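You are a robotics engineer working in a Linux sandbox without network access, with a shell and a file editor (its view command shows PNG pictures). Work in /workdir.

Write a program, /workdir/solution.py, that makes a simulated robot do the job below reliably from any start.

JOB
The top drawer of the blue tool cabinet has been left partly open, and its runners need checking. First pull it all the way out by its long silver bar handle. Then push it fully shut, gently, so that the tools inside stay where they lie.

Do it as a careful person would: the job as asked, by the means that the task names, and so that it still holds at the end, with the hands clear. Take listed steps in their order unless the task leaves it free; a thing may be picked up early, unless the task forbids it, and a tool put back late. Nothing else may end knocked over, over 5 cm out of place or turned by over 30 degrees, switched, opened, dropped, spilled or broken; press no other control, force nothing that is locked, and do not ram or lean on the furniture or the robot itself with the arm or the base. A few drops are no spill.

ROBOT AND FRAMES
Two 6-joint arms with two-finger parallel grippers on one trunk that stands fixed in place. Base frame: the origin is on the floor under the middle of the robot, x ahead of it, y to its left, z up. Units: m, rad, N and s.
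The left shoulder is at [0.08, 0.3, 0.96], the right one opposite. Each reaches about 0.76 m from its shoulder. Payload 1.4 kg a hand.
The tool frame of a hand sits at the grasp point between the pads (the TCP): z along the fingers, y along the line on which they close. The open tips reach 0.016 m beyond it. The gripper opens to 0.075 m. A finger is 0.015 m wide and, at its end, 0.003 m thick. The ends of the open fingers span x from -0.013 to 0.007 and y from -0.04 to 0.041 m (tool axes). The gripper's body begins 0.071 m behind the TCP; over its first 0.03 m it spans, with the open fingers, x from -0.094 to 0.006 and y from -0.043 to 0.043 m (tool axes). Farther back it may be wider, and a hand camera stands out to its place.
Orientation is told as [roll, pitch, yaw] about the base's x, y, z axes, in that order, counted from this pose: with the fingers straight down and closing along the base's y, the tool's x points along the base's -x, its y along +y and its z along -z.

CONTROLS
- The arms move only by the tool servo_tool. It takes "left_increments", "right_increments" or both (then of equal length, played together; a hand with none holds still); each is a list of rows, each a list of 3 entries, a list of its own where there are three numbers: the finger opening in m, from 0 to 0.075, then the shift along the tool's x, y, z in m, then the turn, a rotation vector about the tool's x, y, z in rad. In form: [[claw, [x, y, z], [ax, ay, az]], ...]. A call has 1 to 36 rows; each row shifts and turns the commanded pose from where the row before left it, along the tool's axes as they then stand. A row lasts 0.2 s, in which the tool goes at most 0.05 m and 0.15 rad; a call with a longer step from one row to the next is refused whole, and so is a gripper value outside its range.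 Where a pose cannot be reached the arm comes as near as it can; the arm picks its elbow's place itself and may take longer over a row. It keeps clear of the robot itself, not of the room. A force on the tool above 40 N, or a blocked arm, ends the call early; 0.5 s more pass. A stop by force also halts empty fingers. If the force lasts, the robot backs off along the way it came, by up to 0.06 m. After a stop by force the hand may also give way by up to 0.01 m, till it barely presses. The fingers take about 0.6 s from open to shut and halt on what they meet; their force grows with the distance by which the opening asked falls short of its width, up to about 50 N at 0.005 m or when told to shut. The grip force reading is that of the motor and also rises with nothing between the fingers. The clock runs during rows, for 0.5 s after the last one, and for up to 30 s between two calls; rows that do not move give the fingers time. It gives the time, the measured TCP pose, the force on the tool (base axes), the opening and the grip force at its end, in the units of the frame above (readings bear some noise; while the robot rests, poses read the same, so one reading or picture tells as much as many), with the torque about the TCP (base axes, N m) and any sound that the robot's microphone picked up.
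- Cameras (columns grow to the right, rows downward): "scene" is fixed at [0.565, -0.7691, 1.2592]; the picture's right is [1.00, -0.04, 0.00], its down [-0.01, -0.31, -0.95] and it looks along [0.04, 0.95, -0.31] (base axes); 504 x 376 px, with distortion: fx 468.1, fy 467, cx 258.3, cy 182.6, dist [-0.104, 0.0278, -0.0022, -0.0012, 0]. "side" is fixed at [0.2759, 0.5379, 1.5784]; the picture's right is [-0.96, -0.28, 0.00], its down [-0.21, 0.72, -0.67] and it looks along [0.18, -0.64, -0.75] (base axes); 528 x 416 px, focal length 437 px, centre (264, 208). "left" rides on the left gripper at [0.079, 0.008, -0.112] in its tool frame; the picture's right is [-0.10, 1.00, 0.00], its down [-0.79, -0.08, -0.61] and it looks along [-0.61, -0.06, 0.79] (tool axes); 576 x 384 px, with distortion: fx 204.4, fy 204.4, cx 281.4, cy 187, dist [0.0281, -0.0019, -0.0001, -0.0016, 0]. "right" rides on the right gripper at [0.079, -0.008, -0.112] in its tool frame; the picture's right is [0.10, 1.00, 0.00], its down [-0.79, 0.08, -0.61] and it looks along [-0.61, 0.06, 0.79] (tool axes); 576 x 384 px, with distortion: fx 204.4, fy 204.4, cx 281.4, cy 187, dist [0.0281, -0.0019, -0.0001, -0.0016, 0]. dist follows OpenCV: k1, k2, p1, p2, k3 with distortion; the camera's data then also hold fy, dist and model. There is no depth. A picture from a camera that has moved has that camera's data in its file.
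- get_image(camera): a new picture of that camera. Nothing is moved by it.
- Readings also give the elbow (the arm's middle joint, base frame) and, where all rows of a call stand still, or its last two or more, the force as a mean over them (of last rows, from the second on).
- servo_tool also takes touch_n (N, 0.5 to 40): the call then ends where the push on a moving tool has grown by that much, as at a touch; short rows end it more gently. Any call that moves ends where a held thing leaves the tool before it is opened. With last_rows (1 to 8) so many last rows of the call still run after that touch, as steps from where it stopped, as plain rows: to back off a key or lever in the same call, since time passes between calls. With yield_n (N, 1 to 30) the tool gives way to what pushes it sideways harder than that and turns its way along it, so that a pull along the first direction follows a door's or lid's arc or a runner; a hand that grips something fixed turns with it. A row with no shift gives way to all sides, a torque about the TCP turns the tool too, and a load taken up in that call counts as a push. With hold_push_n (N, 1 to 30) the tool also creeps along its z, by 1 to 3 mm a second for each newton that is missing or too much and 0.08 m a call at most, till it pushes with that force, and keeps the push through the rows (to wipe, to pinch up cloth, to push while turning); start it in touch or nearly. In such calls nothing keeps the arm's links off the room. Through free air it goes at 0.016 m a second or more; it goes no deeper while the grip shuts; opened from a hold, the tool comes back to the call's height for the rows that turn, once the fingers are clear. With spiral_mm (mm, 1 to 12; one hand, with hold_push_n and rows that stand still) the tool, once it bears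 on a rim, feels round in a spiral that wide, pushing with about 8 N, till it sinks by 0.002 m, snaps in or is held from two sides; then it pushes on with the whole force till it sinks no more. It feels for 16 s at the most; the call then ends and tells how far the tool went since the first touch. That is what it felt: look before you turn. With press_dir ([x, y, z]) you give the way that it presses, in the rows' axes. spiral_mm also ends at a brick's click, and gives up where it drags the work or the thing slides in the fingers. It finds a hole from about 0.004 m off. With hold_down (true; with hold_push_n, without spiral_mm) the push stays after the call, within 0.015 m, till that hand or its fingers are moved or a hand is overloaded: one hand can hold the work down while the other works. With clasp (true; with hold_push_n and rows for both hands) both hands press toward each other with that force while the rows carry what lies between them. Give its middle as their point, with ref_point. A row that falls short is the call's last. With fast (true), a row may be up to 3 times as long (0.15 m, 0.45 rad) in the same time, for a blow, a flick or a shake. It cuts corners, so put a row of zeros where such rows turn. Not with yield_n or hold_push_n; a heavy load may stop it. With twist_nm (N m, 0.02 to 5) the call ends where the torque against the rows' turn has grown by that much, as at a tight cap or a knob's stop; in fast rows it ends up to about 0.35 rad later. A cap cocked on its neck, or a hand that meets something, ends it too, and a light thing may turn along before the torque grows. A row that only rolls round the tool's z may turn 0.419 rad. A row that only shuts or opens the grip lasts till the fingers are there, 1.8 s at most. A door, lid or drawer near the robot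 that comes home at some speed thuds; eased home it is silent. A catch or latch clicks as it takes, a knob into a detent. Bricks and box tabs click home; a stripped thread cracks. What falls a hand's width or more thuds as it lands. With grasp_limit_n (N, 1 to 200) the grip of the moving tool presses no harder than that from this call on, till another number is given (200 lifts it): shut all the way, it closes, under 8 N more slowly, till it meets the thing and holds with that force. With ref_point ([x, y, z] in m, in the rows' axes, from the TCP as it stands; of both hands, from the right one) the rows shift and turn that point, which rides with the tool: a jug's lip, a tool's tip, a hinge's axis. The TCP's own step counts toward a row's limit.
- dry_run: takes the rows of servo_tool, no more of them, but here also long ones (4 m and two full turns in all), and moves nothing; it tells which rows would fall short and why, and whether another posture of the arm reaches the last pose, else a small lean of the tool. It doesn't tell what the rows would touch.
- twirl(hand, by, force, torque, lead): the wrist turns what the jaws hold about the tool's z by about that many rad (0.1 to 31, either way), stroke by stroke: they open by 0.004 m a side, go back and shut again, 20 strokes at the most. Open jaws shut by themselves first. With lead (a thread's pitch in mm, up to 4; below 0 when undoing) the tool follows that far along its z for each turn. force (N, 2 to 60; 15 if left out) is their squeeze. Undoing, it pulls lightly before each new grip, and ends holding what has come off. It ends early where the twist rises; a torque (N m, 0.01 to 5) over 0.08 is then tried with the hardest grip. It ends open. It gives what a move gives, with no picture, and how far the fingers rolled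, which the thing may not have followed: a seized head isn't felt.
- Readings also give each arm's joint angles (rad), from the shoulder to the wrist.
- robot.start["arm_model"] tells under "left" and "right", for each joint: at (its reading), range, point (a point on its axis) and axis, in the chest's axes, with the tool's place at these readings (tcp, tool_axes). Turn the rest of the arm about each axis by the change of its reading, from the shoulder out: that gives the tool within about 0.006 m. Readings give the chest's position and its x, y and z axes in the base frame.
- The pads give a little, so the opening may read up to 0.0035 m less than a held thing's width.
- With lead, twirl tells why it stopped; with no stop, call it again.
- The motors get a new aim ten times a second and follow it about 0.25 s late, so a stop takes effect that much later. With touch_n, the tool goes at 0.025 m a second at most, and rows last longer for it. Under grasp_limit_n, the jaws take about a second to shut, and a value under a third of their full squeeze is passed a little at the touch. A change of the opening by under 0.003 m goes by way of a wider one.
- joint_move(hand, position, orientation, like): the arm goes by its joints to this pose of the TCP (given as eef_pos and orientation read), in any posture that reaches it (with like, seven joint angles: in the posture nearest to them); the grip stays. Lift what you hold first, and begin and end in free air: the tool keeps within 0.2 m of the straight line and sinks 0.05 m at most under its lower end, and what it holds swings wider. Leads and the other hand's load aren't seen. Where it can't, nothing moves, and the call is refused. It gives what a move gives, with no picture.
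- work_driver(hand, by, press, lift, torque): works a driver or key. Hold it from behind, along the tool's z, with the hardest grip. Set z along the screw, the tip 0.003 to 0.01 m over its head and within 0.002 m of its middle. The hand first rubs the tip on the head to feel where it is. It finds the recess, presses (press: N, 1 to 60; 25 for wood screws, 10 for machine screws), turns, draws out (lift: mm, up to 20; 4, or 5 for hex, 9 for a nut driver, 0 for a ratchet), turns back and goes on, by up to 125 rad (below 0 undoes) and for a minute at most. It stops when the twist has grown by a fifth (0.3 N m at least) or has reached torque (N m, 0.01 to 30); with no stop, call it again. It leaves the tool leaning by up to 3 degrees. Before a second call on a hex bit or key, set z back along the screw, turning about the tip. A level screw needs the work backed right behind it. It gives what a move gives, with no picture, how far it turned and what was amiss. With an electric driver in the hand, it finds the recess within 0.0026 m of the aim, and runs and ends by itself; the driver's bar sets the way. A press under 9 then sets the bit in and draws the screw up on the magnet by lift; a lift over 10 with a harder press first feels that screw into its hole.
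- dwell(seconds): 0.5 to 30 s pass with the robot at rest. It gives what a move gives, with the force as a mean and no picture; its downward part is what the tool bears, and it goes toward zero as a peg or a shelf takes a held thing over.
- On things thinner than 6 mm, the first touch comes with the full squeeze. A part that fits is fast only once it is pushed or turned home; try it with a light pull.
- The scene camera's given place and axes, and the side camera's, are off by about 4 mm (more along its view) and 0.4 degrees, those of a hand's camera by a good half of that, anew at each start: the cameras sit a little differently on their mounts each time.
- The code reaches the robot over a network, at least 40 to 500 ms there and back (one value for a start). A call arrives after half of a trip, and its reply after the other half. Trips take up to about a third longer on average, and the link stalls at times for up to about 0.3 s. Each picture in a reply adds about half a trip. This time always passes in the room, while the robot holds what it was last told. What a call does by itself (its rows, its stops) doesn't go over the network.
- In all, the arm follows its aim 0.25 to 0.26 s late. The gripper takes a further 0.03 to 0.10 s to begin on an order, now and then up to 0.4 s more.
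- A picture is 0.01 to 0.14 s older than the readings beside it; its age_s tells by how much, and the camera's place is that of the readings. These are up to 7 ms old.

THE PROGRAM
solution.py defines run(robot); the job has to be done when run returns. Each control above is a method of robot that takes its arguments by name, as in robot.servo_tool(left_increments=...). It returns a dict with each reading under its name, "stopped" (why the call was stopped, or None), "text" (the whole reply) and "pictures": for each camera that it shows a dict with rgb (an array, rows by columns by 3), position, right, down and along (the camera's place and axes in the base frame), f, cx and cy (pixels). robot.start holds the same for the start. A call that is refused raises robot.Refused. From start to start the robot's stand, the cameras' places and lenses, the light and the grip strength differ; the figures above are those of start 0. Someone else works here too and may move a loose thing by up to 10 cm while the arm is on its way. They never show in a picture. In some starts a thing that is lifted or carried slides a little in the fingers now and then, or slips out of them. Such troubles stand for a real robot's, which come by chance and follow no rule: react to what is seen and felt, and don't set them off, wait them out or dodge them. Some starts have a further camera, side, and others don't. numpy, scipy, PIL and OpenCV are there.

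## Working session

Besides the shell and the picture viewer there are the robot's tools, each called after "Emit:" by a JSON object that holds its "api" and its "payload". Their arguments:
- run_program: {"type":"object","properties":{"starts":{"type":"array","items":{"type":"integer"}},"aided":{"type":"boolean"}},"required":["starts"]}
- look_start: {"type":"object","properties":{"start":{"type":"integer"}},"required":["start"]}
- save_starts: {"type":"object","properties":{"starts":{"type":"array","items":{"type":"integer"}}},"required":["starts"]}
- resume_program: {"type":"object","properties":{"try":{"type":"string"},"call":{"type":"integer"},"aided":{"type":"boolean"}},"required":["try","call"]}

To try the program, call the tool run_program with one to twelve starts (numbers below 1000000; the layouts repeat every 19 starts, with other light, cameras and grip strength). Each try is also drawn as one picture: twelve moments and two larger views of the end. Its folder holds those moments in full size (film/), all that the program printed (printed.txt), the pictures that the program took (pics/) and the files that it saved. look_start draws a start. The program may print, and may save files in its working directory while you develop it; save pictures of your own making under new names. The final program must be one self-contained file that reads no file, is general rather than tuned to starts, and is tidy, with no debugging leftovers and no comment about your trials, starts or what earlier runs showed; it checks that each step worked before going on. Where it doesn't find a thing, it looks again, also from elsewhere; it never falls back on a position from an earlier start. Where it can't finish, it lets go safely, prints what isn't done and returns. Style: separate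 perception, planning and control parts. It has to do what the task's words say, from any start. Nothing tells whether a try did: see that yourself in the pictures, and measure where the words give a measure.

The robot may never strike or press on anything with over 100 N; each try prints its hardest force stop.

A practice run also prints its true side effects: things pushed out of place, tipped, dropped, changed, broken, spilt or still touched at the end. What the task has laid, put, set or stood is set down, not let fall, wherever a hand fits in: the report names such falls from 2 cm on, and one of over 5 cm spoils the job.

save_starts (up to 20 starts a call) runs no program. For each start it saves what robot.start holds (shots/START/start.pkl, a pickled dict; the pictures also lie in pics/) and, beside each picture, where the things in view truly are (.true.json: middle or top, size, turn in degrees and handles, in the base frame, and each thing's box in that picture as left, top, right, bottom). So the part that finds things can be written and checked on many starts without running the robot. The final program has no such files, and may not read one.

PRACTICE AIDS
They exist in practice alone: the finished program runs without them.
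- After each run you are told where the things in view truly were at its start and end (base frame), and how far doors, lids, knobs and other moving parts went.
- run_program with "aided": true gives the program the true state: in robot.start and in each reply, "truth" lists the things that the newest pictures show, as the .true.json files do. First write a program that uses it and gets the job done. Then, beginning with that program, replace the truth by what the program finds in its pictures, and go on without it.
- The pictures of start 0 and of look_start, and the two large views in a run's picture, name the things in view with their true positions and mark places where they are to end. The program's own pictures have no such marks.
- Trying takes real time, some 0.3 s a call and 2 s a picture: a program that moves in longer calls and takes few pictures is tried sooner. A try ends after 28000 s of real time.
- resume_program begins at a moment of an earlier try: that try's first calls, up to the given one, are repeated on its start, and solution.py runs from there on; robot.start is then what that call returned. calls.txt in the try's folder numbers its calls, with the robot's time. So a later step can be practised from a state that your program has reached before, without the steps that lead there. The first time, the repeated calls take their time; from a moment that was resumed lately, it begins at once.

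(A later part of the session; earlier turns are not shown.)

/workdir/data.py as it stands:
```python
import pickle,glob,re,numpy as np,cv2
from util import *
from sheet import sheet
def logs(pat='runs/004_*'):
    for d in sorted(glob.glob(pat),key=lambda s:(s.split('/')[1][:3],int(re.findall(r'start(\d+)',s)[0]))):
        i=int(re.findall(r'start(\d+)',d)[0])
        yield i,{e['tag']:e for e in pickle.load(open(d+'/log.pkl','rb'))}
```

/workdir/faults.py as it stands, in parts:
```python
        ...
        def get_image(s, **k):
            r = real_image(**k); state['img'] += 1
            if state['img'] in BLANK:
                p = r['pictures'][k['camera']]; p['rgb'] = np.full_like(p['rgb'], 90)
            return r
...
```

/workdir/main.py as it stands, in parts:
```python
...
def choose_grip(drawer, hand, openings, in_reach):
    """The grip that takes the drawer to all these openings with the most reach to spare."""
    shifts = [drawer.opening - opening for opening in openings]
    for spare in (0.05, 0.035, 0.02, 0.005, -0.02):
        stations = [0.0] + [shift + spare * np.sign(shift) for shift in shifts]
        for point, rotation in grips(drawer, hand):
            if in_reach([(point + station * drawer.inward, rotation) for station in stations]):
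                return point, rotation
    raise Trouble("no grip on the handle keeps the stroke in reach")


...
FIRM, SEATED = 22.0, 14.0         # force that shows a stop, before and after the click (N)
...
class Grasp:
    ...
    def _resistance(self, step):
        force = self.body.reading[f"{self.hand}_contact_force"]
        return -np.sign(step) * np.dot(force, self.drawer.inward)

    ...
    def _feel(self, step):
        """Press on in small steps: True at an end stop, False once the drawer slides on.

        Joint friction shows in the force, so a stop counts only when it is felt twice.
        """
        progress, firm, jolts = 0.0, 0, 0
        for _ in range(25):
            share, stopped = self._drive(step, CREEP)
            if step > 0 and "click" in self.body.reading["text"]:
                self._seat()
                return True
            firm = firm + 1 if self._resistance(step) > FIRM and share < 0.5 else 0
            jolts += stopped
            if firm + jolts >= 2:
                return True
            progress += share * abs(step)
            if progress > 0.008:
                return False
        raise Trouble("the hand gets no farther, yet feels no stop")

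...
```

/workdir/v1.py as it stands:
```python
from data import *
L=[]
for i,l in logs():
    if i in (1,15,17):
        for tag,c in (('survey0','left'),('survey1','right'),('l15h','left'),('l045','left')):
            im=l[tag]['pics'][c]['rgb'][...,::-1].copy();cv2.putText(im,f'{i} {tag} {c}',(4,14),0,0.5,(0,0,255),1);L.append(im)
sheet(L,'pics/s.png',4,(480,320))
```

```bash
cd /workdir && grep -v "dry \[" runs/015_start32/out.txt | cut -c1-330 | sed -n 1,58p
```

```text
   2.3 <module>/survey r n=8 d=0.2367 [0.3712, -0.1492, 1.0656] F [-0.4, -0.9, -3.7] w 0.0047 q [1.59 1.02 0.27] [0.08] []
    locate_drawer Drawer(handle=array([ 0.6996, -0.0379,  0.9128]), inward=array([0.9995, 0.0328, 0.    ]), length=np.float64(0.5783816507223986), opening=np.float64(0.06925478663439938))
   5.8 <module>/face_handle l n=11 d=0.3044 [0.3285, 0.4491, 1.1007] F [-0.4, -2.5, -4.5] w 0.0037 q [ 1.71  1.06 -0.73] [0.08] []
   9.8 <module>/face_handle r n=16 d=0.2435 [0.5506, -0.0493, 0.919] F [-4.3, -3.4, 4.3] w 0.0748 q [ 2.18 -1.11  1.64] [0.08] []
    measure_lip [ 0.1582 -0.0036]
    choose_grip (array([ 0.7115, -0.13  ,  0.9154]), array([[-0.0328,  0.1907,  0.9811],       [ 0.9995,  0.0063,  0.0322],       [ 0.    ,  0.9816, -0.1908]]))
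  16.4 pull_out/_persist/_take/halt_at r n=11 d=0.1048 [0.6122, -0.1302, 0.9204] F [-3.2, 0.4, 2.3] w 0.0748 q [ 2.07 -1.    1.63] [0.08] []
    measure_lip [ 0.0942 -0.0054]
  18.5 pull_out/_persist/_take/halt_at r n=6 d=0.0545 [0.6656, -0.1301, 0.915] F [-5.1, -1.0, 2.1] w 0.0748 q [ 1.8  -0.85  1.62] [0.08] []
    measure_lip [0.0391 0.0006]
  20.6 pull_out/_persist/_take/halt_at r n=5 d=0.0441 [0.7098, -0.13, 0.9157] F [-6.0, -0.3, 0.4] w 0.0748 q [ 1.54 -0.7   1.61] [0.08] []
    measure_lip [-0.0079  0.0001]
  23.0 pull_out/_persist/_take/set_fingers r n=5 d=0.0000 [0.7111, -0.1302, 0.9198] F [-6.3, -1.2, 1.4] w 0.0311 q [ 1.54 -0.73  1.6 ] [0.0798] []
  24.1 _persist/_pull/_feel/_drive r n=2 d=0.0030 [0.7108, -0.1301, 0.9203] F [2.5, 1.8, 0.0] w 0.0312 q [ 1.54 -0.73  1.6 ] [0.0798] []
  25.1 _persist/_pull/_feel/_drive r n=2 d=0.0030 [0.7096, -0.1293, 0.9205] F [7.7, 2.2, -0.3] w 0.0308 q [ 1.55 -0.75  1.6 ] [0.0808] []
  26.1 _persist/_pull/_feel/_drive r n=2 d=0.0030 [0.7075, -0.1293, 0.9206] F [9.3, 2.6, 0.0] w 0.0306 q [ 1.57 -0.78  1.59] [0.0826] []
  27.2 _persist/_pull/_feel/_drive r n=2 d=0.0030 [0.7049, -0.1298, 0.9206] F [8.3, 3.1, 0.9] w 0.0306 q [ 1.59 -0.79  1.59] [0.0854] []
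  28.2 _persist/_pull/_feel/_drive r n=2 d=0.0030 [0.7017, -0.1296, 0.9207] F [9.0, 2.8, -0.3] w 0.0303 q [ 1.6  -0.8   1.59] [0.0884] []
  31.9 _persist/_pull/_glide/_drive r n=15 d=0.0600 [0.6416, -0.1297, 0.9202] F [8.4, 4.2, -3.7] w 0.0303 q [ 1.93 -0.97  1.6 ] [0.1488] []
  35.5 _persist/_pull/_glide/_drive r n=15 d=0.0600 [0.5801, -0.1293, 0.9195] F [7.8, 4.8, -6.7] w 0.0306 q [ 2.22 -1.1   1.61] [0.2101] []
  39.2 _persist/_pull/_glide/_drive r n=15 d=0.0600 [0.5201, -0.129, 0.9195] F [7.2, 4.2, -8.1] w 0.0313 q [ 2.46 -1.19  1.62] [0.27] []
  42.8 _persist/_pull/_glide/_drive r n=15 d=0.0600 [0.4599, -0.1284, 0.9192] F [6.5, 4.8, -7.7] w 0.0323 q [ 2.69 -1.25  1.65] [0.3296] []
  46.2 _persist/_pull/_glide/_drive r n=15 d=0.0600 [0.4134, -0.1265, 0.9184] F [0.8, -0.5, 0.6] w 0.0325 q [ 2.84 -1.3   1.68] [0.375] ['stopped in row 14 (right hand): the force on the tool changed by as much as was asked; the commanded pose now ']
  47.3 _persist/_pull/_feel/_drive r n=2 d=0.0030 [0.4131, -0.1262, 0.9186] F [5.2, 0.2, -2.2] w 0.0325 q [ 2.85 -1.3   1.68] [0.375] []
  48.4 _persist/_pull/_feel/_drive r n=2 d=0.0030 [0.4131, -0.1263, 0.9188] F [10.0, 0.6, -2.6] w 0.0325 q [ 2.85 -1.3   1.68] [0.375] []
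  49.4 _persist/_pull/_feel/_drive r n=2 d=0.0030 [0.4128, -0.1261, 0.919] F [15.0, 0.8, -3.6] w 0.0325 q [ 2.85 -1.3   1.68] [0.375] []
  50.4 _persist/_pull/_feel/_drive r n=2 d=0.0030 [0.4125, -0.1259, 0.9191] F [20.3, 1.4, -6.9] w 0.0325 q [ 2.85 -1.3   1.68] [0.375] []
  51.5 _persist/_pull/_feel/_drive r n=2 d=0.0030 [0.4112, -0.1263, 0.9181] F [24.4, 0.0, -9.7] w 0.032 q [ 2.85 -1.3   1.68] [0.375] []
  52.5 _persist/_pull/_feel/_drive r n=2 d=0.0030 [0.4107, -0.1263, 0.9177] F [27.0, 0.7, -12.4] w 0.032 q [ 2.86 -1.3   1.68] [0.375] []
  53.6 _persist/_push/_feel/_drive r n=2 d=0.0030 [0.4111, -0.1262, 0.9179] F [23.4, 1.3, -10.8] w 0.032 q [ 2.85 -1.3   1.68] [0.375] []
  54.6 _persist/_push/_feel/_drive r n=2 d=0.0030 [0.4124, -0.126, 0.9189] F [19.9, 2.0, -8.5] w 0.032 q [ 2.85 -1.3   1.68] [0.375] []
  55.6 _persist/_push/_feel/_drive r n=2 d=0.0030 [0.4128, -0.1261, 0.9189] F [16.1, 2.2, -7.9] w 0.032 q [ 2.85 -1.3   1.68] [0.375] []
  56.7 _persist/_push/_feel/_drive r n=2 d=0.0030 [0.4131, -0.1263, 0.9188] F [10.2, 0.6, -2.2] w 0.032 q [ 2.85 -1.3   1.68] [0.375] []
  57.7 _persist/_push/_feel/_drive r n=2 d=0.0030 [0.4133, -0.1264, 0.9187] F [5.6, 1.3, -3.7] w 0.032 q [ 2.85 -1.3   1.68] [0.375] []
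  58.7 _persist/_push/_feel/_drive r n=2 d=0.0030 [0.4138, -0.1276, 0.9186] F [1.7, 1.2, -2.6] w 0.032 q [ 2.84 -1.3   1.68] [0.375] []
  59.8 _persist/_push/_feel/_drive r n=2 d=0.0030 [0.4145, -0.1279, 0.9183] F [-1.6, 0.9, -0.3] w 0.032 q [ 2.84 -1.3   1.68] [0.375] []
  60.8 _persist/_push/_feel/_drive r n=2 d=0.0030 [0.4147, -0.1279, 0.9182] F [-6.7, -0.1, 0.1] w 0.032 q [ 2.84 -1.3   1.68] [0.375] []
  61.9 _persist/_push/_feel/_drive r n=2 d=0.0030 [0.4173, -0.128, 0.9183] F [-7.0, -0.7, -0.2] w 0.032 q [ 2.84 -1.3   1.67] [0.3725] []
  62.9 _persist/_push/_feel/_drive r n=2 d=0.0030 [0.4203, -0.1281, 0.9182] F [-6.1, 0.6, 0.5] w 0.032 q [ 2.83 -1.3   1.67] [0.3692] []
  66.5 _persist/_push/_glide/_drive r n=15 d=0.0600 [0.4806, -0.1285, 0.9186] F [-6.4, -2.6, -0.3] w 0.032 q [ 2.61 -1.21  1.64] [0.3093] []
  70.2 _persist/_push/_glide/_drive r n=15 d=0.0600 [0.5403, -0.1287, 0.9186] F [-9.1, -2.1, 0.2] w 0.032 q [ 2.38 -1.1   1.62] [0.2497] []
  73.8 _persist/_push/_glide/_drive r n=15 d=0.0600 [0.6005, -0.1291, 0.9194] F [-8.1, -2.0, 0.3] w 0.032 q [ 2.11 -0.97  1.61] [0.1894] []
  77.5 _persist/_push/_glide/_drive r n=15 d=0.0600 [0.6615, -0.1296, 0.9198] F [-11.6, -3.7, 1.4] w 0.032 q [ 1.82 -0.83  1.6 ] [0.1283] []
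  81.1 _persist/_push/_glide/_drive r n=15 d=0.0600 [0.7219, -0.1287, 0.9205] F [-10.6, -2.4, -0.8] w 0.032 q [ 1.46 -0.65  1.59] [0.0674] []
  84.2 _persist/_push/_glide/_drive r n=12 d=0.0479 [0.7713, -0.1282, 0.9211] F [-16.5, -3.8, 0.9] w 0.0319 q [ 1.09 -0.46  1.58] [0.0175] []
  85.0 _persist/_push/_feel/_drive r n=1 d=0.0012 [0.7733, -0.1289, 0.9213] F [-10.5, -2.6, 1.5] w 0.0318 q [ 1.07 -0.46  1.58] [0.0158] []
  85.8 _persist/_push/_feel/_drive r n=1 d=0.0012 [0.7747, -0.1283, 0.9215] F [-10.4, -2.2, 0.2] w 0.0318 q [ 1.06 -0.45  1.58] [0.0142] []
  86.7 _persist/_push/_feel/_drive r n=1 d=0.0012 [0.7757, -0.1282, 0.9212] F [-15.3, -3.7, 0.7] w 0.0318 q [ 1.04 -0.44  1.58] [0.0131] []
  87.5 _persist/_push/_feel/_drive r n=1 d=0.0012 [0.7764, -0.1278, 0.921] F [-17.4, -3.6, 0.3] w 0.0318 q [ 1.04 -0.44  1.58] [0.0123] []
  88.4 _persist/_push/_feel/_drive r n=1 d=0.0012 [0.778, -0.1279, 0.9211] F [-16.0, -4.1, 0.2] w 0.0318 q [ 1.02 -0.43  1.58] [0.0107] []
  89.2 _persist/_push/_feel/_drive r n=1 d=0.0012 [0.7789, -0.1287, 0.9215] F [-9.4, -2.9, -0.1] w 0.0318 q [ 1.01 -0.43  1.58] [0.0099] []
  90.0 _persist/_push/_feel/_drive r n=1 d=0.0012 [0.7809, -0.1287, 0.9219] F [-3.4, -0.1, 0.1] w 0.0318 q [ 1.   -0.42  1.58] [0.0077] []
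  90.9 _persist/_push/_feel/_drive r n=1 d=0.0012 [0.7819, -0.129, 0.9218] F [-8.4, -1.8, 0.4] w 0.0318 q [ 0.99 -0.42  1.58] [0.0069] []
  91.7 _persist/_push/_feel/_drive r n=1 d=0.0012 [0.784, -0.1286, 0.9212] F [-13.6, -4.0, 0.1] w 0.0318 q [ 0.96 -0.41  1.58] [0.0047] []
  92.6 _persist/_push/_feel/_drive r n=1 d=0.0012 [0.7848, -0.1276, 0.9216] F [-4.9, -0.8, -0.3] w 0.0318 q [ 0.95 -0.4   1.58] [0.0036] []
  93.4 _persist/_push/_feel/_drive r n=1 d=0.0012 [0.7862, -0.128, 0.9218] F [-7.8, -1.9, -1.2] w 0.0318 q [ 0.94 -0.39  1.58] [0.0022] []
  94.3 _persist/_push/_feel/_drive r n=1 d=0.0012 [0.7875, -0.1278, 0.9215] F [-16.3, -4.9, 0.3] w 0.0318 q [ 0.92 -0.39  1.58] [0.0012] []
  95.2 _persist/_push/_feel/_drive r n=1 d=0.0012 [0.7881, -0.128, 0.9211] F [-19.5, -4.6, -0.1] w 0.0318 q [ 0.92 -0.38  1.58] [0.001] ['heard: click']
```

```bash
cd /workdir && python3 - <<'EOF'
s=open('main.py').read()
def rep(old,new):
    global s
    assert s.count(old)==1,old
    s=s.replace(old,new)
rep("for spare in (0.05, 0.035, 0.02, 0.005, -0.02):","for spare in (0.035, 0.025, 0.015, 0.005, -0.02):")
rep("firm = firm + 1 if self._resistance(step) > FIRM and share < 0.5 else 0","firm = firm + (share < 0.5) if self._resistance(step) > FIRM else 0")
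open('main.py','w').write(s)
EOF
cp main.py solution.py; python3 -c "import solution"; python3 -m pyflakes solution.py 2>&1 | head; sed -n '/^# -* control/,$p' solution.py
```

```text
python3.13: No module named pyflakes
# --------------------------------------------------------------------------------- control

ROW_TIME = 0.2
MOST_ROWS = 36
OPEN, NARROW, SHUT = 0.075, 0.004, 0.0  # finger openings (m)
TRANSIT, APPROACH, GLIDE, CREEP = 0.15, 0.05, 0.02, 0.0075  # speeds (m/s)

FIRST_GAP, LAST_GAP = 0.15, 0.04  # from the TCP to the lip, at the first and last halt (m)
RUN_UP = 0.03                     # enough travel to take up the joints' friction (m)
GRIP_DEPTH = 0.005                # of the TCP behind the lip (m)
HELD_WIDTH = (0.015, 0.04)        # finger openings that mean the handle is held (m)
LEG = 0.06                        # longest glide between two checks of the hold (m)
COARSE, FINE = 0.003, 0.0012      # steps in feeling for the outer and the stiff inner stop (m)
CREEP_ZONE = 0.02                 # last part of the way home, made in fine steps (m)
TOUCH = 12.0                      # rise in force that ends a glide (N)
FIRM, SEATED = 22.0, 14.0         # force that shows a stop, before and after the click (N)
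FLUSH = 0.003                     # a drawer seen to stand out less than this is shut (m)
LOOK_AGAIN = (0.02, 0.04, -0.02)  # heights over the handle from which to look again (m)
ATTEMPTS = 4                      # at each stage of the job


def row_count(start, goal, step):
    angle = Rotation.from_matrix(start[1].T @ goal[1]).magnitude()
    return int(np.ceil(max(1, np.linalg.norm(goal[0] - start[0]) / step - 1e-6, angle / 0.12)))


def straight_rows(start, goal, claw, count):
    """Servo rows that go evenly from one pose to another."""
    shift = start[1].T @ (goal[0] - start[0]) / count
    spin = Rotation.from_matrix(start[1].T @ goal[1]).as_rotvec() / count
    return [[claw, (turn(-i * spin) @ shift).tolist(), spin.tolist()] for i in range(count)]


class Body:
    """The robot with its newest readings."""

    def __init__(self, robot):
        self.robot = robot
        self.reading = robot.start

    def pose(self, hand):
        turned = Rotation.from_euler("xyz", self.reading[f"{hand}_orientation"]).as_matrix()
        return np.array(self.reading[f"{hand}_eef_pos"], float), turned @ FINGERS_DOWN

    def picture(self, hand):
        return self.robot.get_image(camera=hand)["pictures"][hand]

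    def servo(self, goals, claw, speed, **limits):
        """Take each hand straight to its goal pose; tells why it was stopped, if it was."""
        count = max(row_count(self.pose(hand), goal, speed * ROW_TIME)
                    for hand, goal in goals.items())
        rows = {f"{hand}_increments": straight_rows(self.pose(hand), goal, claw, count)
                for hand, goal in goals.items()}
        for first in range(0, count, MOST_ROWS):
            part = {name: each[first:first + MOST_ROWS] for name, each in rows.items()}
            self.reading = self.robot.servo_tool(**part, **limits)
            if self.reading["stopped"]:
                break
        return self.reading["stopped"]

    def move(self, goals, claw, speed):
        """A move through free air, where nothing should stop it."""
        if self.servo(goals, claw, speed):
            raise Trouble(f"a free move was stopped: {self.reading['stopped']}")

    def set_fingers(self, hand, claws):
        rows = [[float(claw), [0.0] * 3, [0.0] * 3] for claw in claws]
        self.reading = self.robot.servo_tool(**{f"{hand}_increments": rows})

    def in_reach(self, hand, poses):
        rows = []
        for start, goal in zip([self.pose(hand)] + poses, poses):
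            rows += straight_rows(start, goal, OPEN, row_count(start, goal, 0.06))
        reply = self.robot.dry_run(**{f"{hand}_increments": rows[:MOST_ROWS]})
        return "every row is in reach" in reply["text"]

    def survey(self, middle=0.0):
        """Raise both hands and find the top drawer, from another place if need be."""
        for goals in viewpoints(middle):
            self.move(goals, NARROW, TRANSIT)
            try:
                return locate_drawer([self.picture(hand) for hand in SIDE])
            except Trouble as trouble:
                reason = trouble
        raise Trouble(f"the top drawer was not found ({reason})")


class Grasp:
    """One hand at the handle. It keeps `drawer` up to date with what it sees and feels."""

    def __init__(self, body, drawer):
        self.body, self.drawer = body, drawer
        self.hand = choose_hand(drawer)
        self.square = None    # the squaring rotation of this hand's newest picture
        self.around = False   # whether the fingers are above and below the handle
        self.taken_at = None  # where the TCP was when they shut on it

    @property
    def tcp(self):
        return self.body.pose(self.hand)[0]

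    @property
    def width(self):
        return self.body.reading[f"{self.hand}_grip_width"]

    def _shift(self, by, claw, speed, **limits):
        position, rotation = self.body.pose(self.hand)
        return self.body.servo({self.hand: (position + by, rotation)}, claw, speed, **limits)

    def face_handle(self):
        """Park the other hand, then point this one at the handle from a safe distance."""
        idle = next(hand for hand in SIDE if hand != self.hand)
        self.body.move({idle: parking_pose(idle)}, NARROW, TRANSIT)
        point, rotation = next(grips(self.drawer, self.hand))
        self.body.move({self.hand: (point - FIRST_GAP * self.drawer.inward, rotation)},
                       OPEN, TRANSIT)

    def _look(self, spread):
        """Sight the lip, which puts right the hand's error; gives its gap and rise."""
        drawer, first = self.drawer, self.square is None
        guess = turn(-drawer.heading * UP) if first else self.square
        view = FrontView(self.body.picture(self.hand), guess, spread)
        gap, rise = measure_lip(view, self.hand, self.tcp)
        self.square = view.square
        deeper = (self.tcp - drawer.handle) @ drawer.inward + gap
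        drawer.handle = drawer.handle + deeper * drawer.inward
        drawer.handle[2] = self.tcp[2] + rise
        if not first:
            drawer.opening -= deeper
        return gap, rise

    def _find(self):
        """Sight the lip from where the hand is, or else from higher or lower."""
        for height in LOOK_AGAIN:
            try:
                return self._look(0.1)
            except Trouble:
                self._shift((self.drawer.handle[2] + height - self.tcp[2]) * UP, OPEN, APPROACH)
        return self._look(0.1)

    def _take(self, openings):
        """Close in by sight and grip the handle where the arm can reach these openings."""
        drawer, body, hand = self.drawer, self.body, self.hand
        gap, rise = self._find()
        point, rotation = choose_grip(drawer, hand, openings, partial(body.in_reach, hand))
        place = (point - drawer.handle) @ drawer.left

        def halt_at(distance, run_up=0.0):
            goal = drawer.handle + place * drawer.left - (distance + run_up) * drawer.inward
            body.move({hand: (goal, rotation)}, OPEN, APPROACH)
            if run_up:
                self._shift(run_up * drawer.inward, OPEN, APPROACH)
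            return self._look(0.02)

        # Joint friction swallows small moves, so the hand comes to each halt moving inward.
        for _ in range(8):
            run_up = RUN_UP if gap < LAST_GAP + 0.01 else 0.0
            gap, rise = halt_at(max(LAST_GAP, gap - 0.06), run_up)
            if gap < LAST_GAP + 0.01 and abs(rise) < 0.012:
                break
        else:
            raise Trouble("the fingers would not line up with the handle")

        self.around = True
        for _ in range(4):
            gap, rise = halt_at(-GRIP_DEPTH)
            if abs(gap + GRIP_DEPTH) < 0.005 and abs(rise) < 0.008:
                break
        else:
            raise Trouble("the handle would not come to lie between the pads")

        body.set_fingers(hand, [SHUT] * 5)
        self._check_hold()
        self.taken_at = self.tcp

    def _check_hold(self):
        if not HELD_WIDTH[0] < self.width < HELD_WIDTH[1]:
            raise Trouble(f"the fingers are {self.width:.3f} m apart, so not on the handle")

    def _drive(self, distance, speed, **limits):
        """Move the held drawer inward; gives the share of that way made, and any stop."""
        drawer, before = self.drawer, self.tcp
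        stopped = self._shift(distance * drawer.inward, SHUT, speed, **limits)
        self._check_hold()
        made = (self.tcp - before) @ drawer.inward
        drawer.handle = drawer.handle + self.tcp - before
        drawer.opening -= made
        track = self.tcp - self.taken_at
        if np.linalg.norm(track) > 0.05:  # the runners lead the soft arm and so show their way
            drawer.inward = track / np.linalg.norm(track) * np.sign(track @ drawer.inward)
        return made / distance, bool(stopped)

    def _resistance(self, step):
        force = self.body.reading[f"{self.hand}_contact_force"]
        return -np.sign(step) * np.dot(force, self.drawer.inward)

    def _seat(self):
        """The catch clicks just short of home: make the rest of the way, lightly."""
        for _ in range(8):
            _, stopped = self._drive(FINE, CREEP)
            if stopped or self._resistance(FINE) > SEATED:
                return

    def _feel(self, step):
        """Press on in small steps: True at an end stop, False once the drawer slides on.

        Joint friction shows in the force, so a stop counts only when it is felt twice.
        """
        progress, firm, jolts = 0.0, 0, 0
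        for _ in range(25):
            share, stopped = self._drive(step, CREEP)
            if step > 0 and "click" in self.body.reading["text"]:
                self._seat()
                return True
            firm = firm + (share < 0.5) if self._resistance(step) > FIRM else 0
            jolts += stopped
            if firm + jolts >= 2:
                return True
            progress += share * abs(step)
            if progress > 0.008:
                return False
        raise Trouble("the hand gets no farther, yet feels no stop")

    def _glide(self, opening):
        """Slide the drawer evenly toward that opening, till it is there or resists."""
        while abs(self.drawer.opening - opening) > 0.005:
            leg = np.clip(self.drawer.opening - opening, -LEG, LEG)
            share, stopped = self._drive(leg, GLIDE, touch_n=TOUCH)
            if stopped or share < 0.5:
                return

    def _pull(self):
        for _ in range(30):
            if self._feel(-COARSE):
                if self.drawer.opening < USUAL_TRAVEL / 2:
                    raise Trouble(f"the drawer sticks {self.drawer.opening:.2f} m out")
                return
            self._glide(2 * USUAL_TRAVEL)
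        raise Trouble("no outer stop was felt")

    def _push(self):
        for _ in range(30):
            far = self.drawer.opening > CREEP_ZONE + 0.015
            if self._feel(COARSE if far else FINE):
                return
            if far:
                self._glide(CREEP_ZONE)
        raise Trouble("no inner stop was felt")

    def _persist(self, action, openings):
        """Do the action on the held handle; after a failure, step back and grip afresh."""
        for attempt in range(ATTEMPTS):
            try:
                if self.taken_at is None:
                    self._take(openings[:1] if attempt else openings)
                return action()
            except Trouble as trouble:
                reason = trouble
                print(f"Setback: {trouble}.")
                self.let_go(LAST_GAP)
        raise reason

    def pull_out(self):
        self._persist(self._pull, [USUAL_TRAVEL, 0.0])

    def push_shut(self):
        self._persist(self._push, [0.0])

    def let_go(self, gap):
        """Ease the fingers open, make up for the hand's sag, and draw it back to that gap."""
        if self.around:
            for _ in range(ATTEMPTS):
                if self.width < OPEN - 0.005:
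                    self.body.set_fingers(self.hand, np.linspace(abs(self.width), OPEN, 12)[1:])
            ahead, inward = self.drawer.handle - self.tcp, self.drawer.inward
            self._shift(ahead[2] * UP, OPEN, APPROACH)
            self._shift(-max(0.01, gap - ahead @ inward) * inward, OPEN, APPROACH)
            self.around, self.taken_at = False, None


def run(robot):
    body, grasp = Body(robot), None
    undone = "pulling the drawer right out and shutting it"
    try:
        grasp = Grasp(body, body.survey())
        grasp.face_handle()
        grasp.pull_out()
        print(f"The drawer is out at its stop, about {grasp.drawer.opening:.2f} m.")

        undone = "shutting the drawer and seeing it shut"
        for push in range(ATTEMPTS):
            if push:
                grasp.face_handle()
            grasp.push_shut()
            grasp.let_go(FIRST_GAP)
            grasp = Grasp(body, body.survey(grasp.drawer.handle[1]))
            if grasp.drawer.opening < FLUSH:
                print("The drawer is shut, flush with the others, and the hands are clear.")
                return
        raise Trouble(f"it still stands out by {grasp.drawer.opening:.3f} m")
    except (Trouble, robot.Refused) as trouble:
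        if grasp:
            grasp.let_go(2 * LAST_GAP)
        print(f"Not done: {undone}, as {trouble}.")
```

Emit:
{"api": "run_program", "payload": {"starts": [101,202,303,404,505,606,707,808,909,1010,1111,1212]}}

```text
start 101: the program ran to its end; ended at 127 s after 76 calls; force stops 0; side effects: none; picture: runs/016_start101/film.png
truly, at the start (base frame, m): top tool cabinet drawer middle [0.802, -0.1, 0.852], slid to 0.08 (shut 0.0, open 0.375)
truly, at the end (base frame, m): top tool cabinet drawer middle [0.88, -0.1, 0.852], slid to 0.002 (shut 0.0, open 0.375)
truly, parts that move: top tool cabinet drawer slides from 0 (shut) to 375 (open) mm: 80 at the start, 2 to 375 on the way, 2 at the end; kitchen scale tare button slides from 0 (shut) to 2 (open) mm: -0 at the start, -0 to -0 on the way, -0 at the end; second tool cabinet drawer slides from 0 (shut) to 375 (open) mm: 0 at the start, 0 to 0 on the way, 0 at the end; third tool cabinet drawer slides from 0 (shut) to 375 (open) mm: 0 at the start, 0 to 0 on the way, 0 at the end
The drawer is out at its stop, about 0.37 m.
The drawer is shut, flush with the others, and the hands are clear.

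start 202: the program ran to its end; ended at 132 s after 85 calls; force stops 0; side effects: none; picture: runs/016_start202/film.png
truly, at the start (base frame, m): top tool cabinet drawer middle [0.802, -0.1, 0.852], slid to 0.08 (shut 0.0, open 0.375)
truly, at the end (base frame, m): top tool cabinet drawer middle [0.882, -0.1, 0.852], slid to 0.0001 (shut 0.0, open 0.375)
truly, parts that move: top tool cabinet drawer slides from 0 (shut) to 375 (open) mm: 80 at the start, -0 to 375 on the way, 0.1 at the end; kitchen scale tare button slides from 0 (shut) to 2 (open) mm: -0 at the start, -0 to -0 on the way, -0 at the end; second tool cabinet drawer slides from 0 (shut) to 375 (open) mm: 0 at the start, 0 to 0 on the way, 0 at the end; third tool cabinet drawer slides from 0 (shut) to 375 (open) mm: 0 at the start, 0 to 0 on the way, 0 at the end
The drawer is out at its stop, about 0.36 m.
The drawer is shut, flush with the others, and the hands are clear.

start 303: the program ran to its end; ended at 115 s after 87 calls; force stops 0; side effects: none; picture: runs/016_start303/film.png
truly, at the start (base frame, m): top tool cabinet drawer middle [0.802, -0.05, 0.852], slid to 0.08 (shut 0.0, open 0.375)
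truly, at the end (base frame, m): top tool cabinet drawer middle [0.882, -0.05, 0.852], slid to -0.0 (shut 0.0, open 0.375)
truly, parts that move: top tool cabinet drawer slides from 0 (shut) to 375 (open) mm: 80 at the start, -0 to 375 on the way, -0 at the end; kitchen scale tare button slides from 0 (shut) to 2 (open) mm: -0 at the start, -0 to -0 on the way, -0 at the end; second tool cabinet drawer slides from 0 (shut) to 375 (open) mm: 0 at the start, 0 to 0 on the way, 0 at the end; third tool cabinet drawer slides from 0 (shut) to 375 (open) mm: 0 at the start, 0 to 0 on the way, 0 at the end
The drawer is out at its stop, about 0.36 m.
The drawer is shut, flush with the others, and the hands are clear.

start 404: the program ran to its end; ended at 134 s after 81 calls; force stops 0; side effects: none; picture: runs/016_start404/film.png
truly, at the start (base frame, m): top tool cabinet drawer middle [0.802, -0.05, 0.852], slid to 0.08 (shut 0.0, open 0.375)
truly, at the end (base frame, m): top tool cabinet drawer middle [0.882, -0.05, 0.852], slid to 0.0001 (shut 0.0, open 0.375)
truly, parts that move: top tool cabinet drawer slides from 0 (shut) to 375 (open) mm: 80 at the start, -0 to 375 on the way, 0.1 at the end; kitchen scale tare button slides from 0 (shut) to 2 (open) mm: -0 at the start, -0 to -0 on the way, -0 at the end; second tool cabinet drawer slides from 0 (shut) to 375 (open) mm: 0 at the start, 0 to 0 on the way, 0 at the end; third tool cabinet drawer slides from 0 (shut) to 375 (open) mm: 0 at the start, 0 to 0 on the way, 0 at the end
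The drawer is out at its stop, about 0.37 m.
The drawer is shut, flush with the others, and the hands are clear.

start 505: the program ran to its end; ended at 147 s after 84 calls; force stops 0; side effects: none; picture: runs/016_start505/film.png
truly, at the start (base frame, m): top tool cabinet drawer middle [0.802, -0.05, 0.852], slid to 0.08 (shut 0.0, open 0.375)
truly, at the end (base frame, m): top tool cabinet drawer middle [0.882, -0.05, 0.852], slid to 0.0001 (shut 0.0, open 0.375)
truly, parts that move: top tool cabinet drawer slides from 0 (shut) to 375 (open) mm: 80 at the start, -0 to 375 on the way, 0.1 at the end; kitchen scale tare button slides from 0 (shut) to 2 (open) mm: -0 at the start, -0 to -0 on the way, -0 at the end; second tool cabinet drawer slides from 0 (shut) to 375 (open) mm: 0 at the start, 0 to 0 on the way, 0 at the end; third tool cabinet drawer slides from 0 (shut) to 375 (open) mm: 0 at the start, 0 to 0 on the way, 0 at the end
The drawer is out at its stop, about 0.36 m.
The drawer is shut, flush with the others, and the hands are clear.

start 606: the program ran to its end; ended at 123 s after 75 calls; force stops 0; side effects: none; picture: runs/016_start606/film.png
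truly, at the start (base frame, m): top tool cabinet drawer middle [0.802, -0.05, 0.852], slid to 0.08 (shut 0.0, open 0.375)
truly, at the end (base frame, m): top tool cabinet drawer middle [0.882, -0.05, 0.852], slid to 0.0 (shut 0.0, open 0.375)
truly, parts that move: top tool cabinet drawer slides from 0 (shut) to 375 (open) mm: 80 at the start, -0 to 375 on the way, 0 at the end; kitchen scale tare button slides from 0 (shut) to 2 (open) mm: -0 at the start, -0 to -0 on the way, -0 at the end; second tool cabinet drawer slides from 0 (shut) to 375 (open) mm: 0 at the start, 0 to 0 on the way, 0 at the end; third tool cabinet drawer slides from 0 (shut) to 375 (open) mm: 0 at the start, 0 to 0 on the way, 0 at the end
The drawer is out at its stop, about 0.37 m.
The drawer is shut, flush with the others, and the hands are clear.

start 707: the program ran to its end; ended at 115 s after 83 calls; force stops 0; side effects: none; picture: runs/016_start707/film.png
truly, at the start (base frame, m): top tool cabinet drawer middle [0.852, -0.05, 0.852], slid to 0.08 (shut 0.0, open 0.375)
truly, at the end (base frame, m): top tool cabinet drawer middle [0.932, -0.05, 0.852], slid to 0.0001 (shut 0.0, open 0.375)
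truly, parts that move: top tool cabinet drawer slides from 0 (shut) to 375 (open) mm: 80 at the start, -0 to 375 on the way, 0.1 at the end; kitchen scale tare button slides from 0 (shut) to 2 (open) mm: -0 at the start, -0 to -0 on the way, -0 at the end; second tool cabinet drawer slides from 0 (shut) to 375 (open) mm: 0 at the start, 0 to 0 on the way, 0 at the end; third tool cabinet drawer slides from 0 (shut) to 375 (open) mm: 0 at the start, 0 to 0 on the way, 0 at the end
The drawer is out at its stop, about 0.37 m.
The drawer is shut, flush with the others, and the hands are clear.

start 808: the program ran to its end; ended at 110 s after 73 calls; force stops 0; side effects: none; picture: runs/016_start808/film.png
truly, at the start (base frame, m): top tool cabinet drawer middle [0.852, -0.05, 0.852], slid to 0.08 (shut 0.0, open 0.375)
truly, at the end (base frame, m): top tool cabinet drawer middle [0.932, -0.05, 0.852], slid to 0.0002 (shut 0.0, open 0.375)
truly, parts that move: top tool cabinet drawer slides from 0 (shut) to 375 (open) mm: 80 at the start, -0 to 375 on the way, 0.2 at the end; kitchen scale tare button slides from 0 (shut) to 2 (open) mm: -0 at the start, -0 to -0 on the way, -0 at the end; second tool cabinet drawer slides from 0 (shut) to 375 (open) mm: 0 at the start, 0 to 0 on the way, 0 at the end; third tool cabinet drawer slides from 0 (shut) to 375 (open) mm: 0 at the start, 0 to 0 on the way, 0 at the end
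The drawer is out at its stop, about 0.38 m.
The drawer is shut, flush with the others, and the hands are clear.

start 909: the program ran to its end; ended at 126 s after 74 calls; force stops 0; side effects: none; picture: runs/016_start909/film.png
truly, at the start (base frame, m): top tool cabinet drawer middle [0.802, -0.05, 0.852], slid to 0.08 (shut 0.0, open 0.375)
truly, at the end (base frame, m): top tool cabinet drawer middle [0.882, -0.05, 0.852], slid to -0.0 (shut 0.0, open 0.375)
truly, parts that move: top tool cabinet drawer slides from 0 (shut) to 375 (open) mm: 80 at the start, -0 to 375 on the way, -0 at the end; kitchen scale tare button slides from 0 (shut) to 2 (open) mm: -0 at the start, -0 to -0 on the way, -0 at the end; second tool cabinet drawer slides from 0 (shut) to 375 (open) mm: 0 at the start, 0 to 0 on the way, 0 at the end; third tool cabinet drawer slides from 0 (shut) to 375 (open) mm: 0 at the start, 0 to 0 on the way, 0 at the end
The drawer is out at its stop, about 0.37 m.
The drawer is shut, flush with the others, and the hands are clear.

start 1010: the program ran to its end; ended at 121 s after 79 calls; force stops 0; side effects: none; picture: runs/016_start1010/film.png
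truly, at the start (base frame, m): top tool cabinet drawer middle [0.802, -0.1, 0.852], slid to 0.08 (shut 0.0, open 0.375)
truly, at the end (base frame, m): top tool cabinet drawer middle [0.882, -0.1, 0.852], slid to 0.0001 (shut 0.0, open 0.375)
truly, parts that move: top tool cabinet drawer slides from 0 (shut) to 375 (open) mm: 80 at the start, -0 to 375 on the way, 0.1 at the end; kitchen scale tare button slides from 0 (shut) to 2 (open) mm: -0 at the start, -0 to -0 on the way, -0 at the end; second tool cabinet drawer slides from 0 (shut) to 375 (open) mm: 0 at the start, 0 to 0 on the way, 0 at the end; third tool cabinet drawer slides from 0 (shut) to 375 (open) mm: 0 at the start, 0 to 0 on the way, 0 at the end
The drawer is out at its stop, about 0.37 m.
The drawer is shut, flush with the others, and the hands are clear.

start 1111: the program ran to its end; ended at 117 s after 80 calls; force stops 0; side effects: none; picture: runs/016_start1111/film.png
truly, at the start (base frame, m): top tool cabinet drawer middle [0.802, -0.1, 0.852], slid to 0.08 (shut 0.0, open 0.375)
truly, at the end (base frame, m): top tool cabinet drawer middle [0.882, -0.1, 0.852], slid to 0.0001 (shut 0.0, open 0.375)
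truly, parts that move: top tool cabinet drawer slides from 0 (shut) to 375 (open) mm: 80 at the start, 0 to 375 on the way, 0.1 at the end; second tool cabinet drawer slides from 0 (shut) to 375 (open) mm: 0 at the start, 0 to 0 on the way, 0 at the end; third tool cabinet drawer slides from 0 (shut) to 375 (open) mm: 0 at the start, 0 to 0 on the way, 0 at the end
The drawer is out at its stop, about 0.37 m.
The drawer is shut, flush with the others, and the hands are clear.

start 1212: the program ran to its end; ended at 128 s after 77 calls; force stops 0; side effects: none; picture: runs/016_start1212/film.png
truly, at the start (base frame, m): top tool cabinet drawer middle [0.852, -0.05, 0.852], slid to 0.08 (shut 0.0, open 0.375)
truly, at the end (base frame, m): top tool cabinet drawer middle [0.932, -0.05, 0.852], slid to 0.0002 (shut 0.0, open 0.375)
truly, parts that move: top tool cabinet drawer slides from 0 (shut) to 375 (open) mm: 80 at the start, -0 to 375 on the way, 0.2 at the end; second tool cabinet drawer slides from 0 (shut) to 375 (open) mm: 0 at the start, 0 to 0 on the way, 0 at the end; third tool cabinet drawer slides from 0 (shut) to 375 (open) mm: 0 at the start, 0 to 0 on the way, 0 at the end
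The drawer is out at its stop, about 0.37 m.
The drawer is shut, flush with the others, and the hands are clear.
```

```bash
cd /workdir && cp solution.py v1.py && cat main.py devwrap.py > solution.py; tail -22 runs/016_start101/calls.txt
```

```text
55 97.9 s servo_tool
56 98.9 s servo_tool
57 99.9 s servo_tool
58 101.0 s servo_tool
59 102.2 s servo_tool
60 103.2 s servo_tool
61 104.2 s servo_tool
62 105.2 s servo_tool
63 106.2 s servo_tool
64 107.3 s servo_tool
65 108.4 s servo_tool
66 109.4 s servo_tool
67 110.4 s servo_tool
68 111.5 s servo_tool
69 112.5 s servo_tool
70 113.5 s servo_tool
71 116.8 s servo_tool
72 118.1 s servo_tool
73 122.1 s servo_tool
74 126.1 s servo_tool
75 126.4 s get_image
76 126.9 s get_image
```

Emit:
{"api": "run_program", "payload": {"starts": [101], "aided": true}}

```text
start 101: the program ran to its end; ended at 133 s after 79 calls; force stops 2, the hardest at 40 N; side effects: none; picture: runs/017_start101/film.png
truly, at the start (base frame, m): top tool cabinet drawer middle [0.802, -0.1, 0.852], slid to 0.08 (shut 0.0, open 0.375)
truly, at the end (base frame, m): top tool cabinet drawer middle [0.88, -0.1, 0.852], slid to 0.0019 (shut 0.0, open 0.375)
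truly, parts that move: top tool cabinet drawer slides from 0 (shut) to 375 (open) mm: 80 at the start, 1.9 to 375 on the way, 1.9 at the end; kitchen scale tare button slides from 0 (shut) to 2 (open) mm: -0 at the start, -0 to -0 on the way, -0 at the end; second tool cabinet drawer slides from 0 (shut) to 375 (open) mm: 0 at the start, 0 to 0 on the way, 0 at the end; third tool cabinet drawer slides from 0 (shut) to 375 (open) mm: 0 at the start, 0 to 0 on the way, 0 at the end
The drawer is out at its stop, about 0.38 m.
The drawer is shut, flush with the others, and the hands are clear.
```

```bash
cd /workdir && tail -32 runs/017_start101/out.txt | cut -c1-200
```

```text
  83.7 _persist/_push/_glide/_drive r n=15 d=0.0600 [0.5642, -0.0387, 0.9096] F [-8.2, -3.8, -0.1] w 0.0286 q [ 2.09 -1.09  1.68] [0.1893] []
  87.6 _persist/_push/_glide/_drive r n=15 d=0.0600 [0.6262, -0.0395, 0.9102] F [-8.8, -3.8, -0.2] w 0.0288 q [ 1.82 -0.95  1.67] [0.1271] []
  91.3 _persist/_push/_glide/_drive r n=15 d=0.0600 [0.689, -0.0407, 0.9108] F [-9.3, -4.4, -0.1] w 0.0287 q [ 1.49 -0.78  1.66] [0.0643] []
  94.3 _persist/_push/_glide/_drive r n=11 d=0.0406 [0.7302, -0.0408, 0.9114] F [-12.5, -5.8, 0.1] w 0.0285 q [ 1.22 -0.64  1.65] [0.0227] []
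  95.4 _persist/_push/_feel/_drive r n=1 d=0.0012 [0.7315, -0.041, 0.9116] F [-13.0, -5.1, -1.0] w 0.0285 q [ 1.21 -0.64  1.65] [0.0214] []
  96.4 _persist/_push/_feel/_drive r n=1 d=0.0012 [0.7331, -0.0415, 0.9113] F [-18.3, -7.4, 2.1] w 0.0285 q [ 1.2  -0.63  1.65] [0.0202] []
  97.6 _persist/_push/_feel/_drive r n=1 d=0.0012 [0.7347, -0.0409, 0.9116] F [-10.2, -3.7, -0.6] w 0.0285 q [ 1.18 -0.63  1.65] [0.0185] []
  98.6 _persist/_push/_feel/_drive r n=1 d=0.0012 [0.7356, -0.0406, 0.9115] F [-10.9, -5.0, -1.2] w 0.0285 q [ 1.18 -0.62  1.65] [0.0173] []
  99.6 _persist/_push/_feel/_drive r n=1 d=0.0012 [0.7364, -0.0406, 0.9117] F [-10.8, -4.2, -0.3] w 0.0285 q [ 1.17 -0.62  1.65] [0.0166] []
 100.9 _persist/_push/_feel/_drive r n=1 d=0.0012 [0.7376, -0.0403, 0.9118] F [-10.0, -4.9, 0.7] w 0.0285 q [ 1.16 -0.61  1.65] [0.0151] []
 101.9 _persist/_push/_feel/_drive r n=1 d=0.0012 [0.7386, -0.0409, 0.9118] F [-9.3, -4.4, 0.4] w 0.0285 q [ 1.15 -0.61  1.65] [0.0142] []
 102.9 _persist/_push/_feel/_drive r n=1 d=0.0012 [0.7404, -0.0406, 0.9122] F [-9.1, -3.9, 0.4] w 0.0284 q [ 1.14 -0.6   1.65] [0.0124] []
 104.0 _persist/_push/_feel/_drive r n=1 d=0.0012 [0.7418, -0.0399, 0.9117] F [-12.7, -5.4, 0.1] w 0.0284 q [ 1.12 -0.6   1.65] [0.0107] []
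 105.0 _persist/_push/_feel/_drive r n=1 d=0.0012 [0.7434, -0.0403, 0.9117] F [-9.8, -3.7, -0.3] w 0.0284 q [ 1.11 -0.59  1.65] [0.0092] []
 106.1 _persist/_push/_feel/_drive r n=1 d=0.0012 [0.7448, -0.0404, 0.9116] F [-12.7, -5.7, 0.0] w 0.0284 q [ 1.1  -0.59  1.65] [0.0079] []
 107.1 _persist/_push/_feel/_drive r n=1 d=0.0012 [0.7452, -0.0403, 0.9119] F [-8.0, -4.5, 0.1] w 0.0284 q [ 1.09 -0.58  1.65] [0.0073] []
 108.1 _persist/_push/_feel/_drive r n=1 d=0.0012 [0.7466, -0.0403, 0.912] F [-9.2, -3.3, -0.4] w 0.0284 q [ 1.08 -0.58  1.65] [0.006] []
 109.2 _persist/_push/_feel/_drive r n=1 d=0.0012 [0.7481, -0.0402, 0.9124] F [-4.9, -2.7, 0.3] w 0.0284 q [ 1.07 -0.57  1.65] [0.0043] []
 110.2 _persist/_push/_feel/_drive r n=1 d=0.0012 [0.7496, -0.0401, 0.9116] F [-12.5, -4.8, 0.0] w 0.0284 q [ 1.05 -0.56  1.65] [0.0028] []
 111.3 _persist/_push/_feel/_drive r n=1 d=0.0012 [0.7501, -0.0403, 0.912] F [-8.4, -4.0, 0.5] w 0.0284 q [ 1.05 -0.56  1.65] [0.0022] []
 112.3 _persist/_push/_feel/_drive r n=1 d=0.0012 [0.7505, -0.0404, 0.9115] F [-17.4, -7.1, -0.1] w 0.0284 q [ 1.04 -0.56  1.65] [0.0022] []
 113.3 _persist/_push/_feel/_drive r n=1 d=0.0012 [0.7514, -0.0412, 0.9113] F [-26.1, -11.9, 0.7] w 0.0284 q [ 1.04 -0.56  1.65] [0.0021] []
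 114.7 _persist/_push/_feel/_drive r n=1 d=0.0012 [0.751, -0.0412, 0.9126] F [-2.0, -0.6, 0.4] w 0.0283 q [ 1.05 -0.58  1.65] [0.002] ['stopped in row 1 (right hand): the force on the tool passed its 
 115.7 _persist/_push/_feel/_drive r n=1 d=0.0012 [0.751, -0.0412, 0.9119] F [-7.8, -3.9, -0.1] w 0.0281 q [ 1.05 -0.58  1.65] [0.002] []
 116.8 _persist/_push/_feel/_drive r n=1 d=0.0012 [0.7518, -0.0414, 0.9115] F [-18.3, -7.1, 1.4] w 0.028 q [ 1.04 -0.58  1.65] [0.002] []
 117.9 _persist/_push/_feel/_drive r n=1 d=0.0012 [0.7521, -0.0417, 0.9114] F [-19.4, -8.0, 0.6] w 0.028 q [ 1.04 -0.58  1.65] [0.0019] []
 119.2 _persist/_push/_feel/_drive r n=1 d=0.0012 [0.7514, -0.0417, 0.9122] F [-3.8, -1.0, -0.1] w 0.0275 q [ 1.05 -0.6   1.64] [0.0019] ['stopped in row 1 (right hand): the force on the tool passed i
 122.3 _run_code/<module>/let_go/set_fingers r n=11 d=0.0000 [0.7478, -0.0428, 0.8905] F [-10.8, -3.1, 0.2] w 0.0745 q [ 1.06 -0.54  1.65] [0.0019] []
 123.5 <module>/let_go r n=2 d=0.0167 [0.7471, -0.0431, 0.8914] F [-6.3, -1.0, -3.1] w 0.0749 q [ 1.06 -0.53  1.65] [0.0019] []
 127.6 <module>/let_go r n=16 d=0.1541 [0.5993, -0.0406, 0.904] F [4.3, 2.6, -2.8] w 0.075 q [ 1.95 -1.04  1.66] [0.0019] []
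 131.7 <module>/survey r n=16 d=0.3231 [0.3658, -0.2496, 1.0679] F [-0.3, 1.0, -3.4] w 0.0036 q [ 1.75  0.99 -0.01] [0.0019] []
    locate_drawer Drawer(handle=array([ 0.7512, -0.0941,  0.9078]), inward=array([ 1.    , -0.0004,  0.    ]), length=np.float64(0.6053250755420634), opening=np.float64(0.002143154570953107))
```

```bash
cd /workdir && tail -16 runs/017_start101/calls.txt; grep -n "measure_lip\|set_fingers\|choose" runs/017_start101/out.txt | cut -c1-220; cat > solution.py <<'EOF'
import numpy as np
def run(robot):
    print(robot.start['text'])
    for c in ('scene','side','right','left'):
        try: robot.get_image(camera=c)
        except robot.Refused as e: print(c,e)
    print(robot.start.get('truth'))
EOF
```

```text
64 109.2 s servo_tool
65 110.2 s servo_tool
66 111.3 s servo_tool
67 112.3 s servo_tool
68 113.3 s servo_tool
69 114.7 s servo_tool
70 115.7 s servo_tool
71 116.8 s servo_tool
72 117.9 s servo_tool
73 119.2 s servo_tool
74 122.3 s servo_tool
75 123.5 s servo_tool
76 127.6 s servo_tool
77 131.7 s servo_tool
78 132.1 s get_image
79 132.6 s get_image
5:    measure_lip [ 0.1401 -0.0055]
7:    choose_grip (array([ 0.6699, -0.04  ,  0.9052]), array([[-0.0031,  0.1392,  0.9903],       [ 1.    ,  0.0004,  0.003 ],       [ 0.    ,  0.9903, -0.1392]]))
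9:    measure_lip [ 0.078  -0.0004]
11:    measure_lip [ 0.0411 -0.0036]
13:    measure_lip [-0.0086 -0.0005]
14:  22.1 pull_out/_persist/_take/set_fingers r n=5 d=0.0000 [0.6741, -0.0399, 0.9103] F [-5.4, -2.2, 0.6] w 0.0285 q [ 1.58 -0.84  1.66] [0.0797] []
74: 122.3 _run_code/<module>/let_go/set_fingers r n=11 d=0.0000 [0.7478, -0.0428, 0.8905] F [-10.8, -3.1, 0.2] w 0.0745 q [ 1.06 -0.54  1.65] [0.0019] []
```

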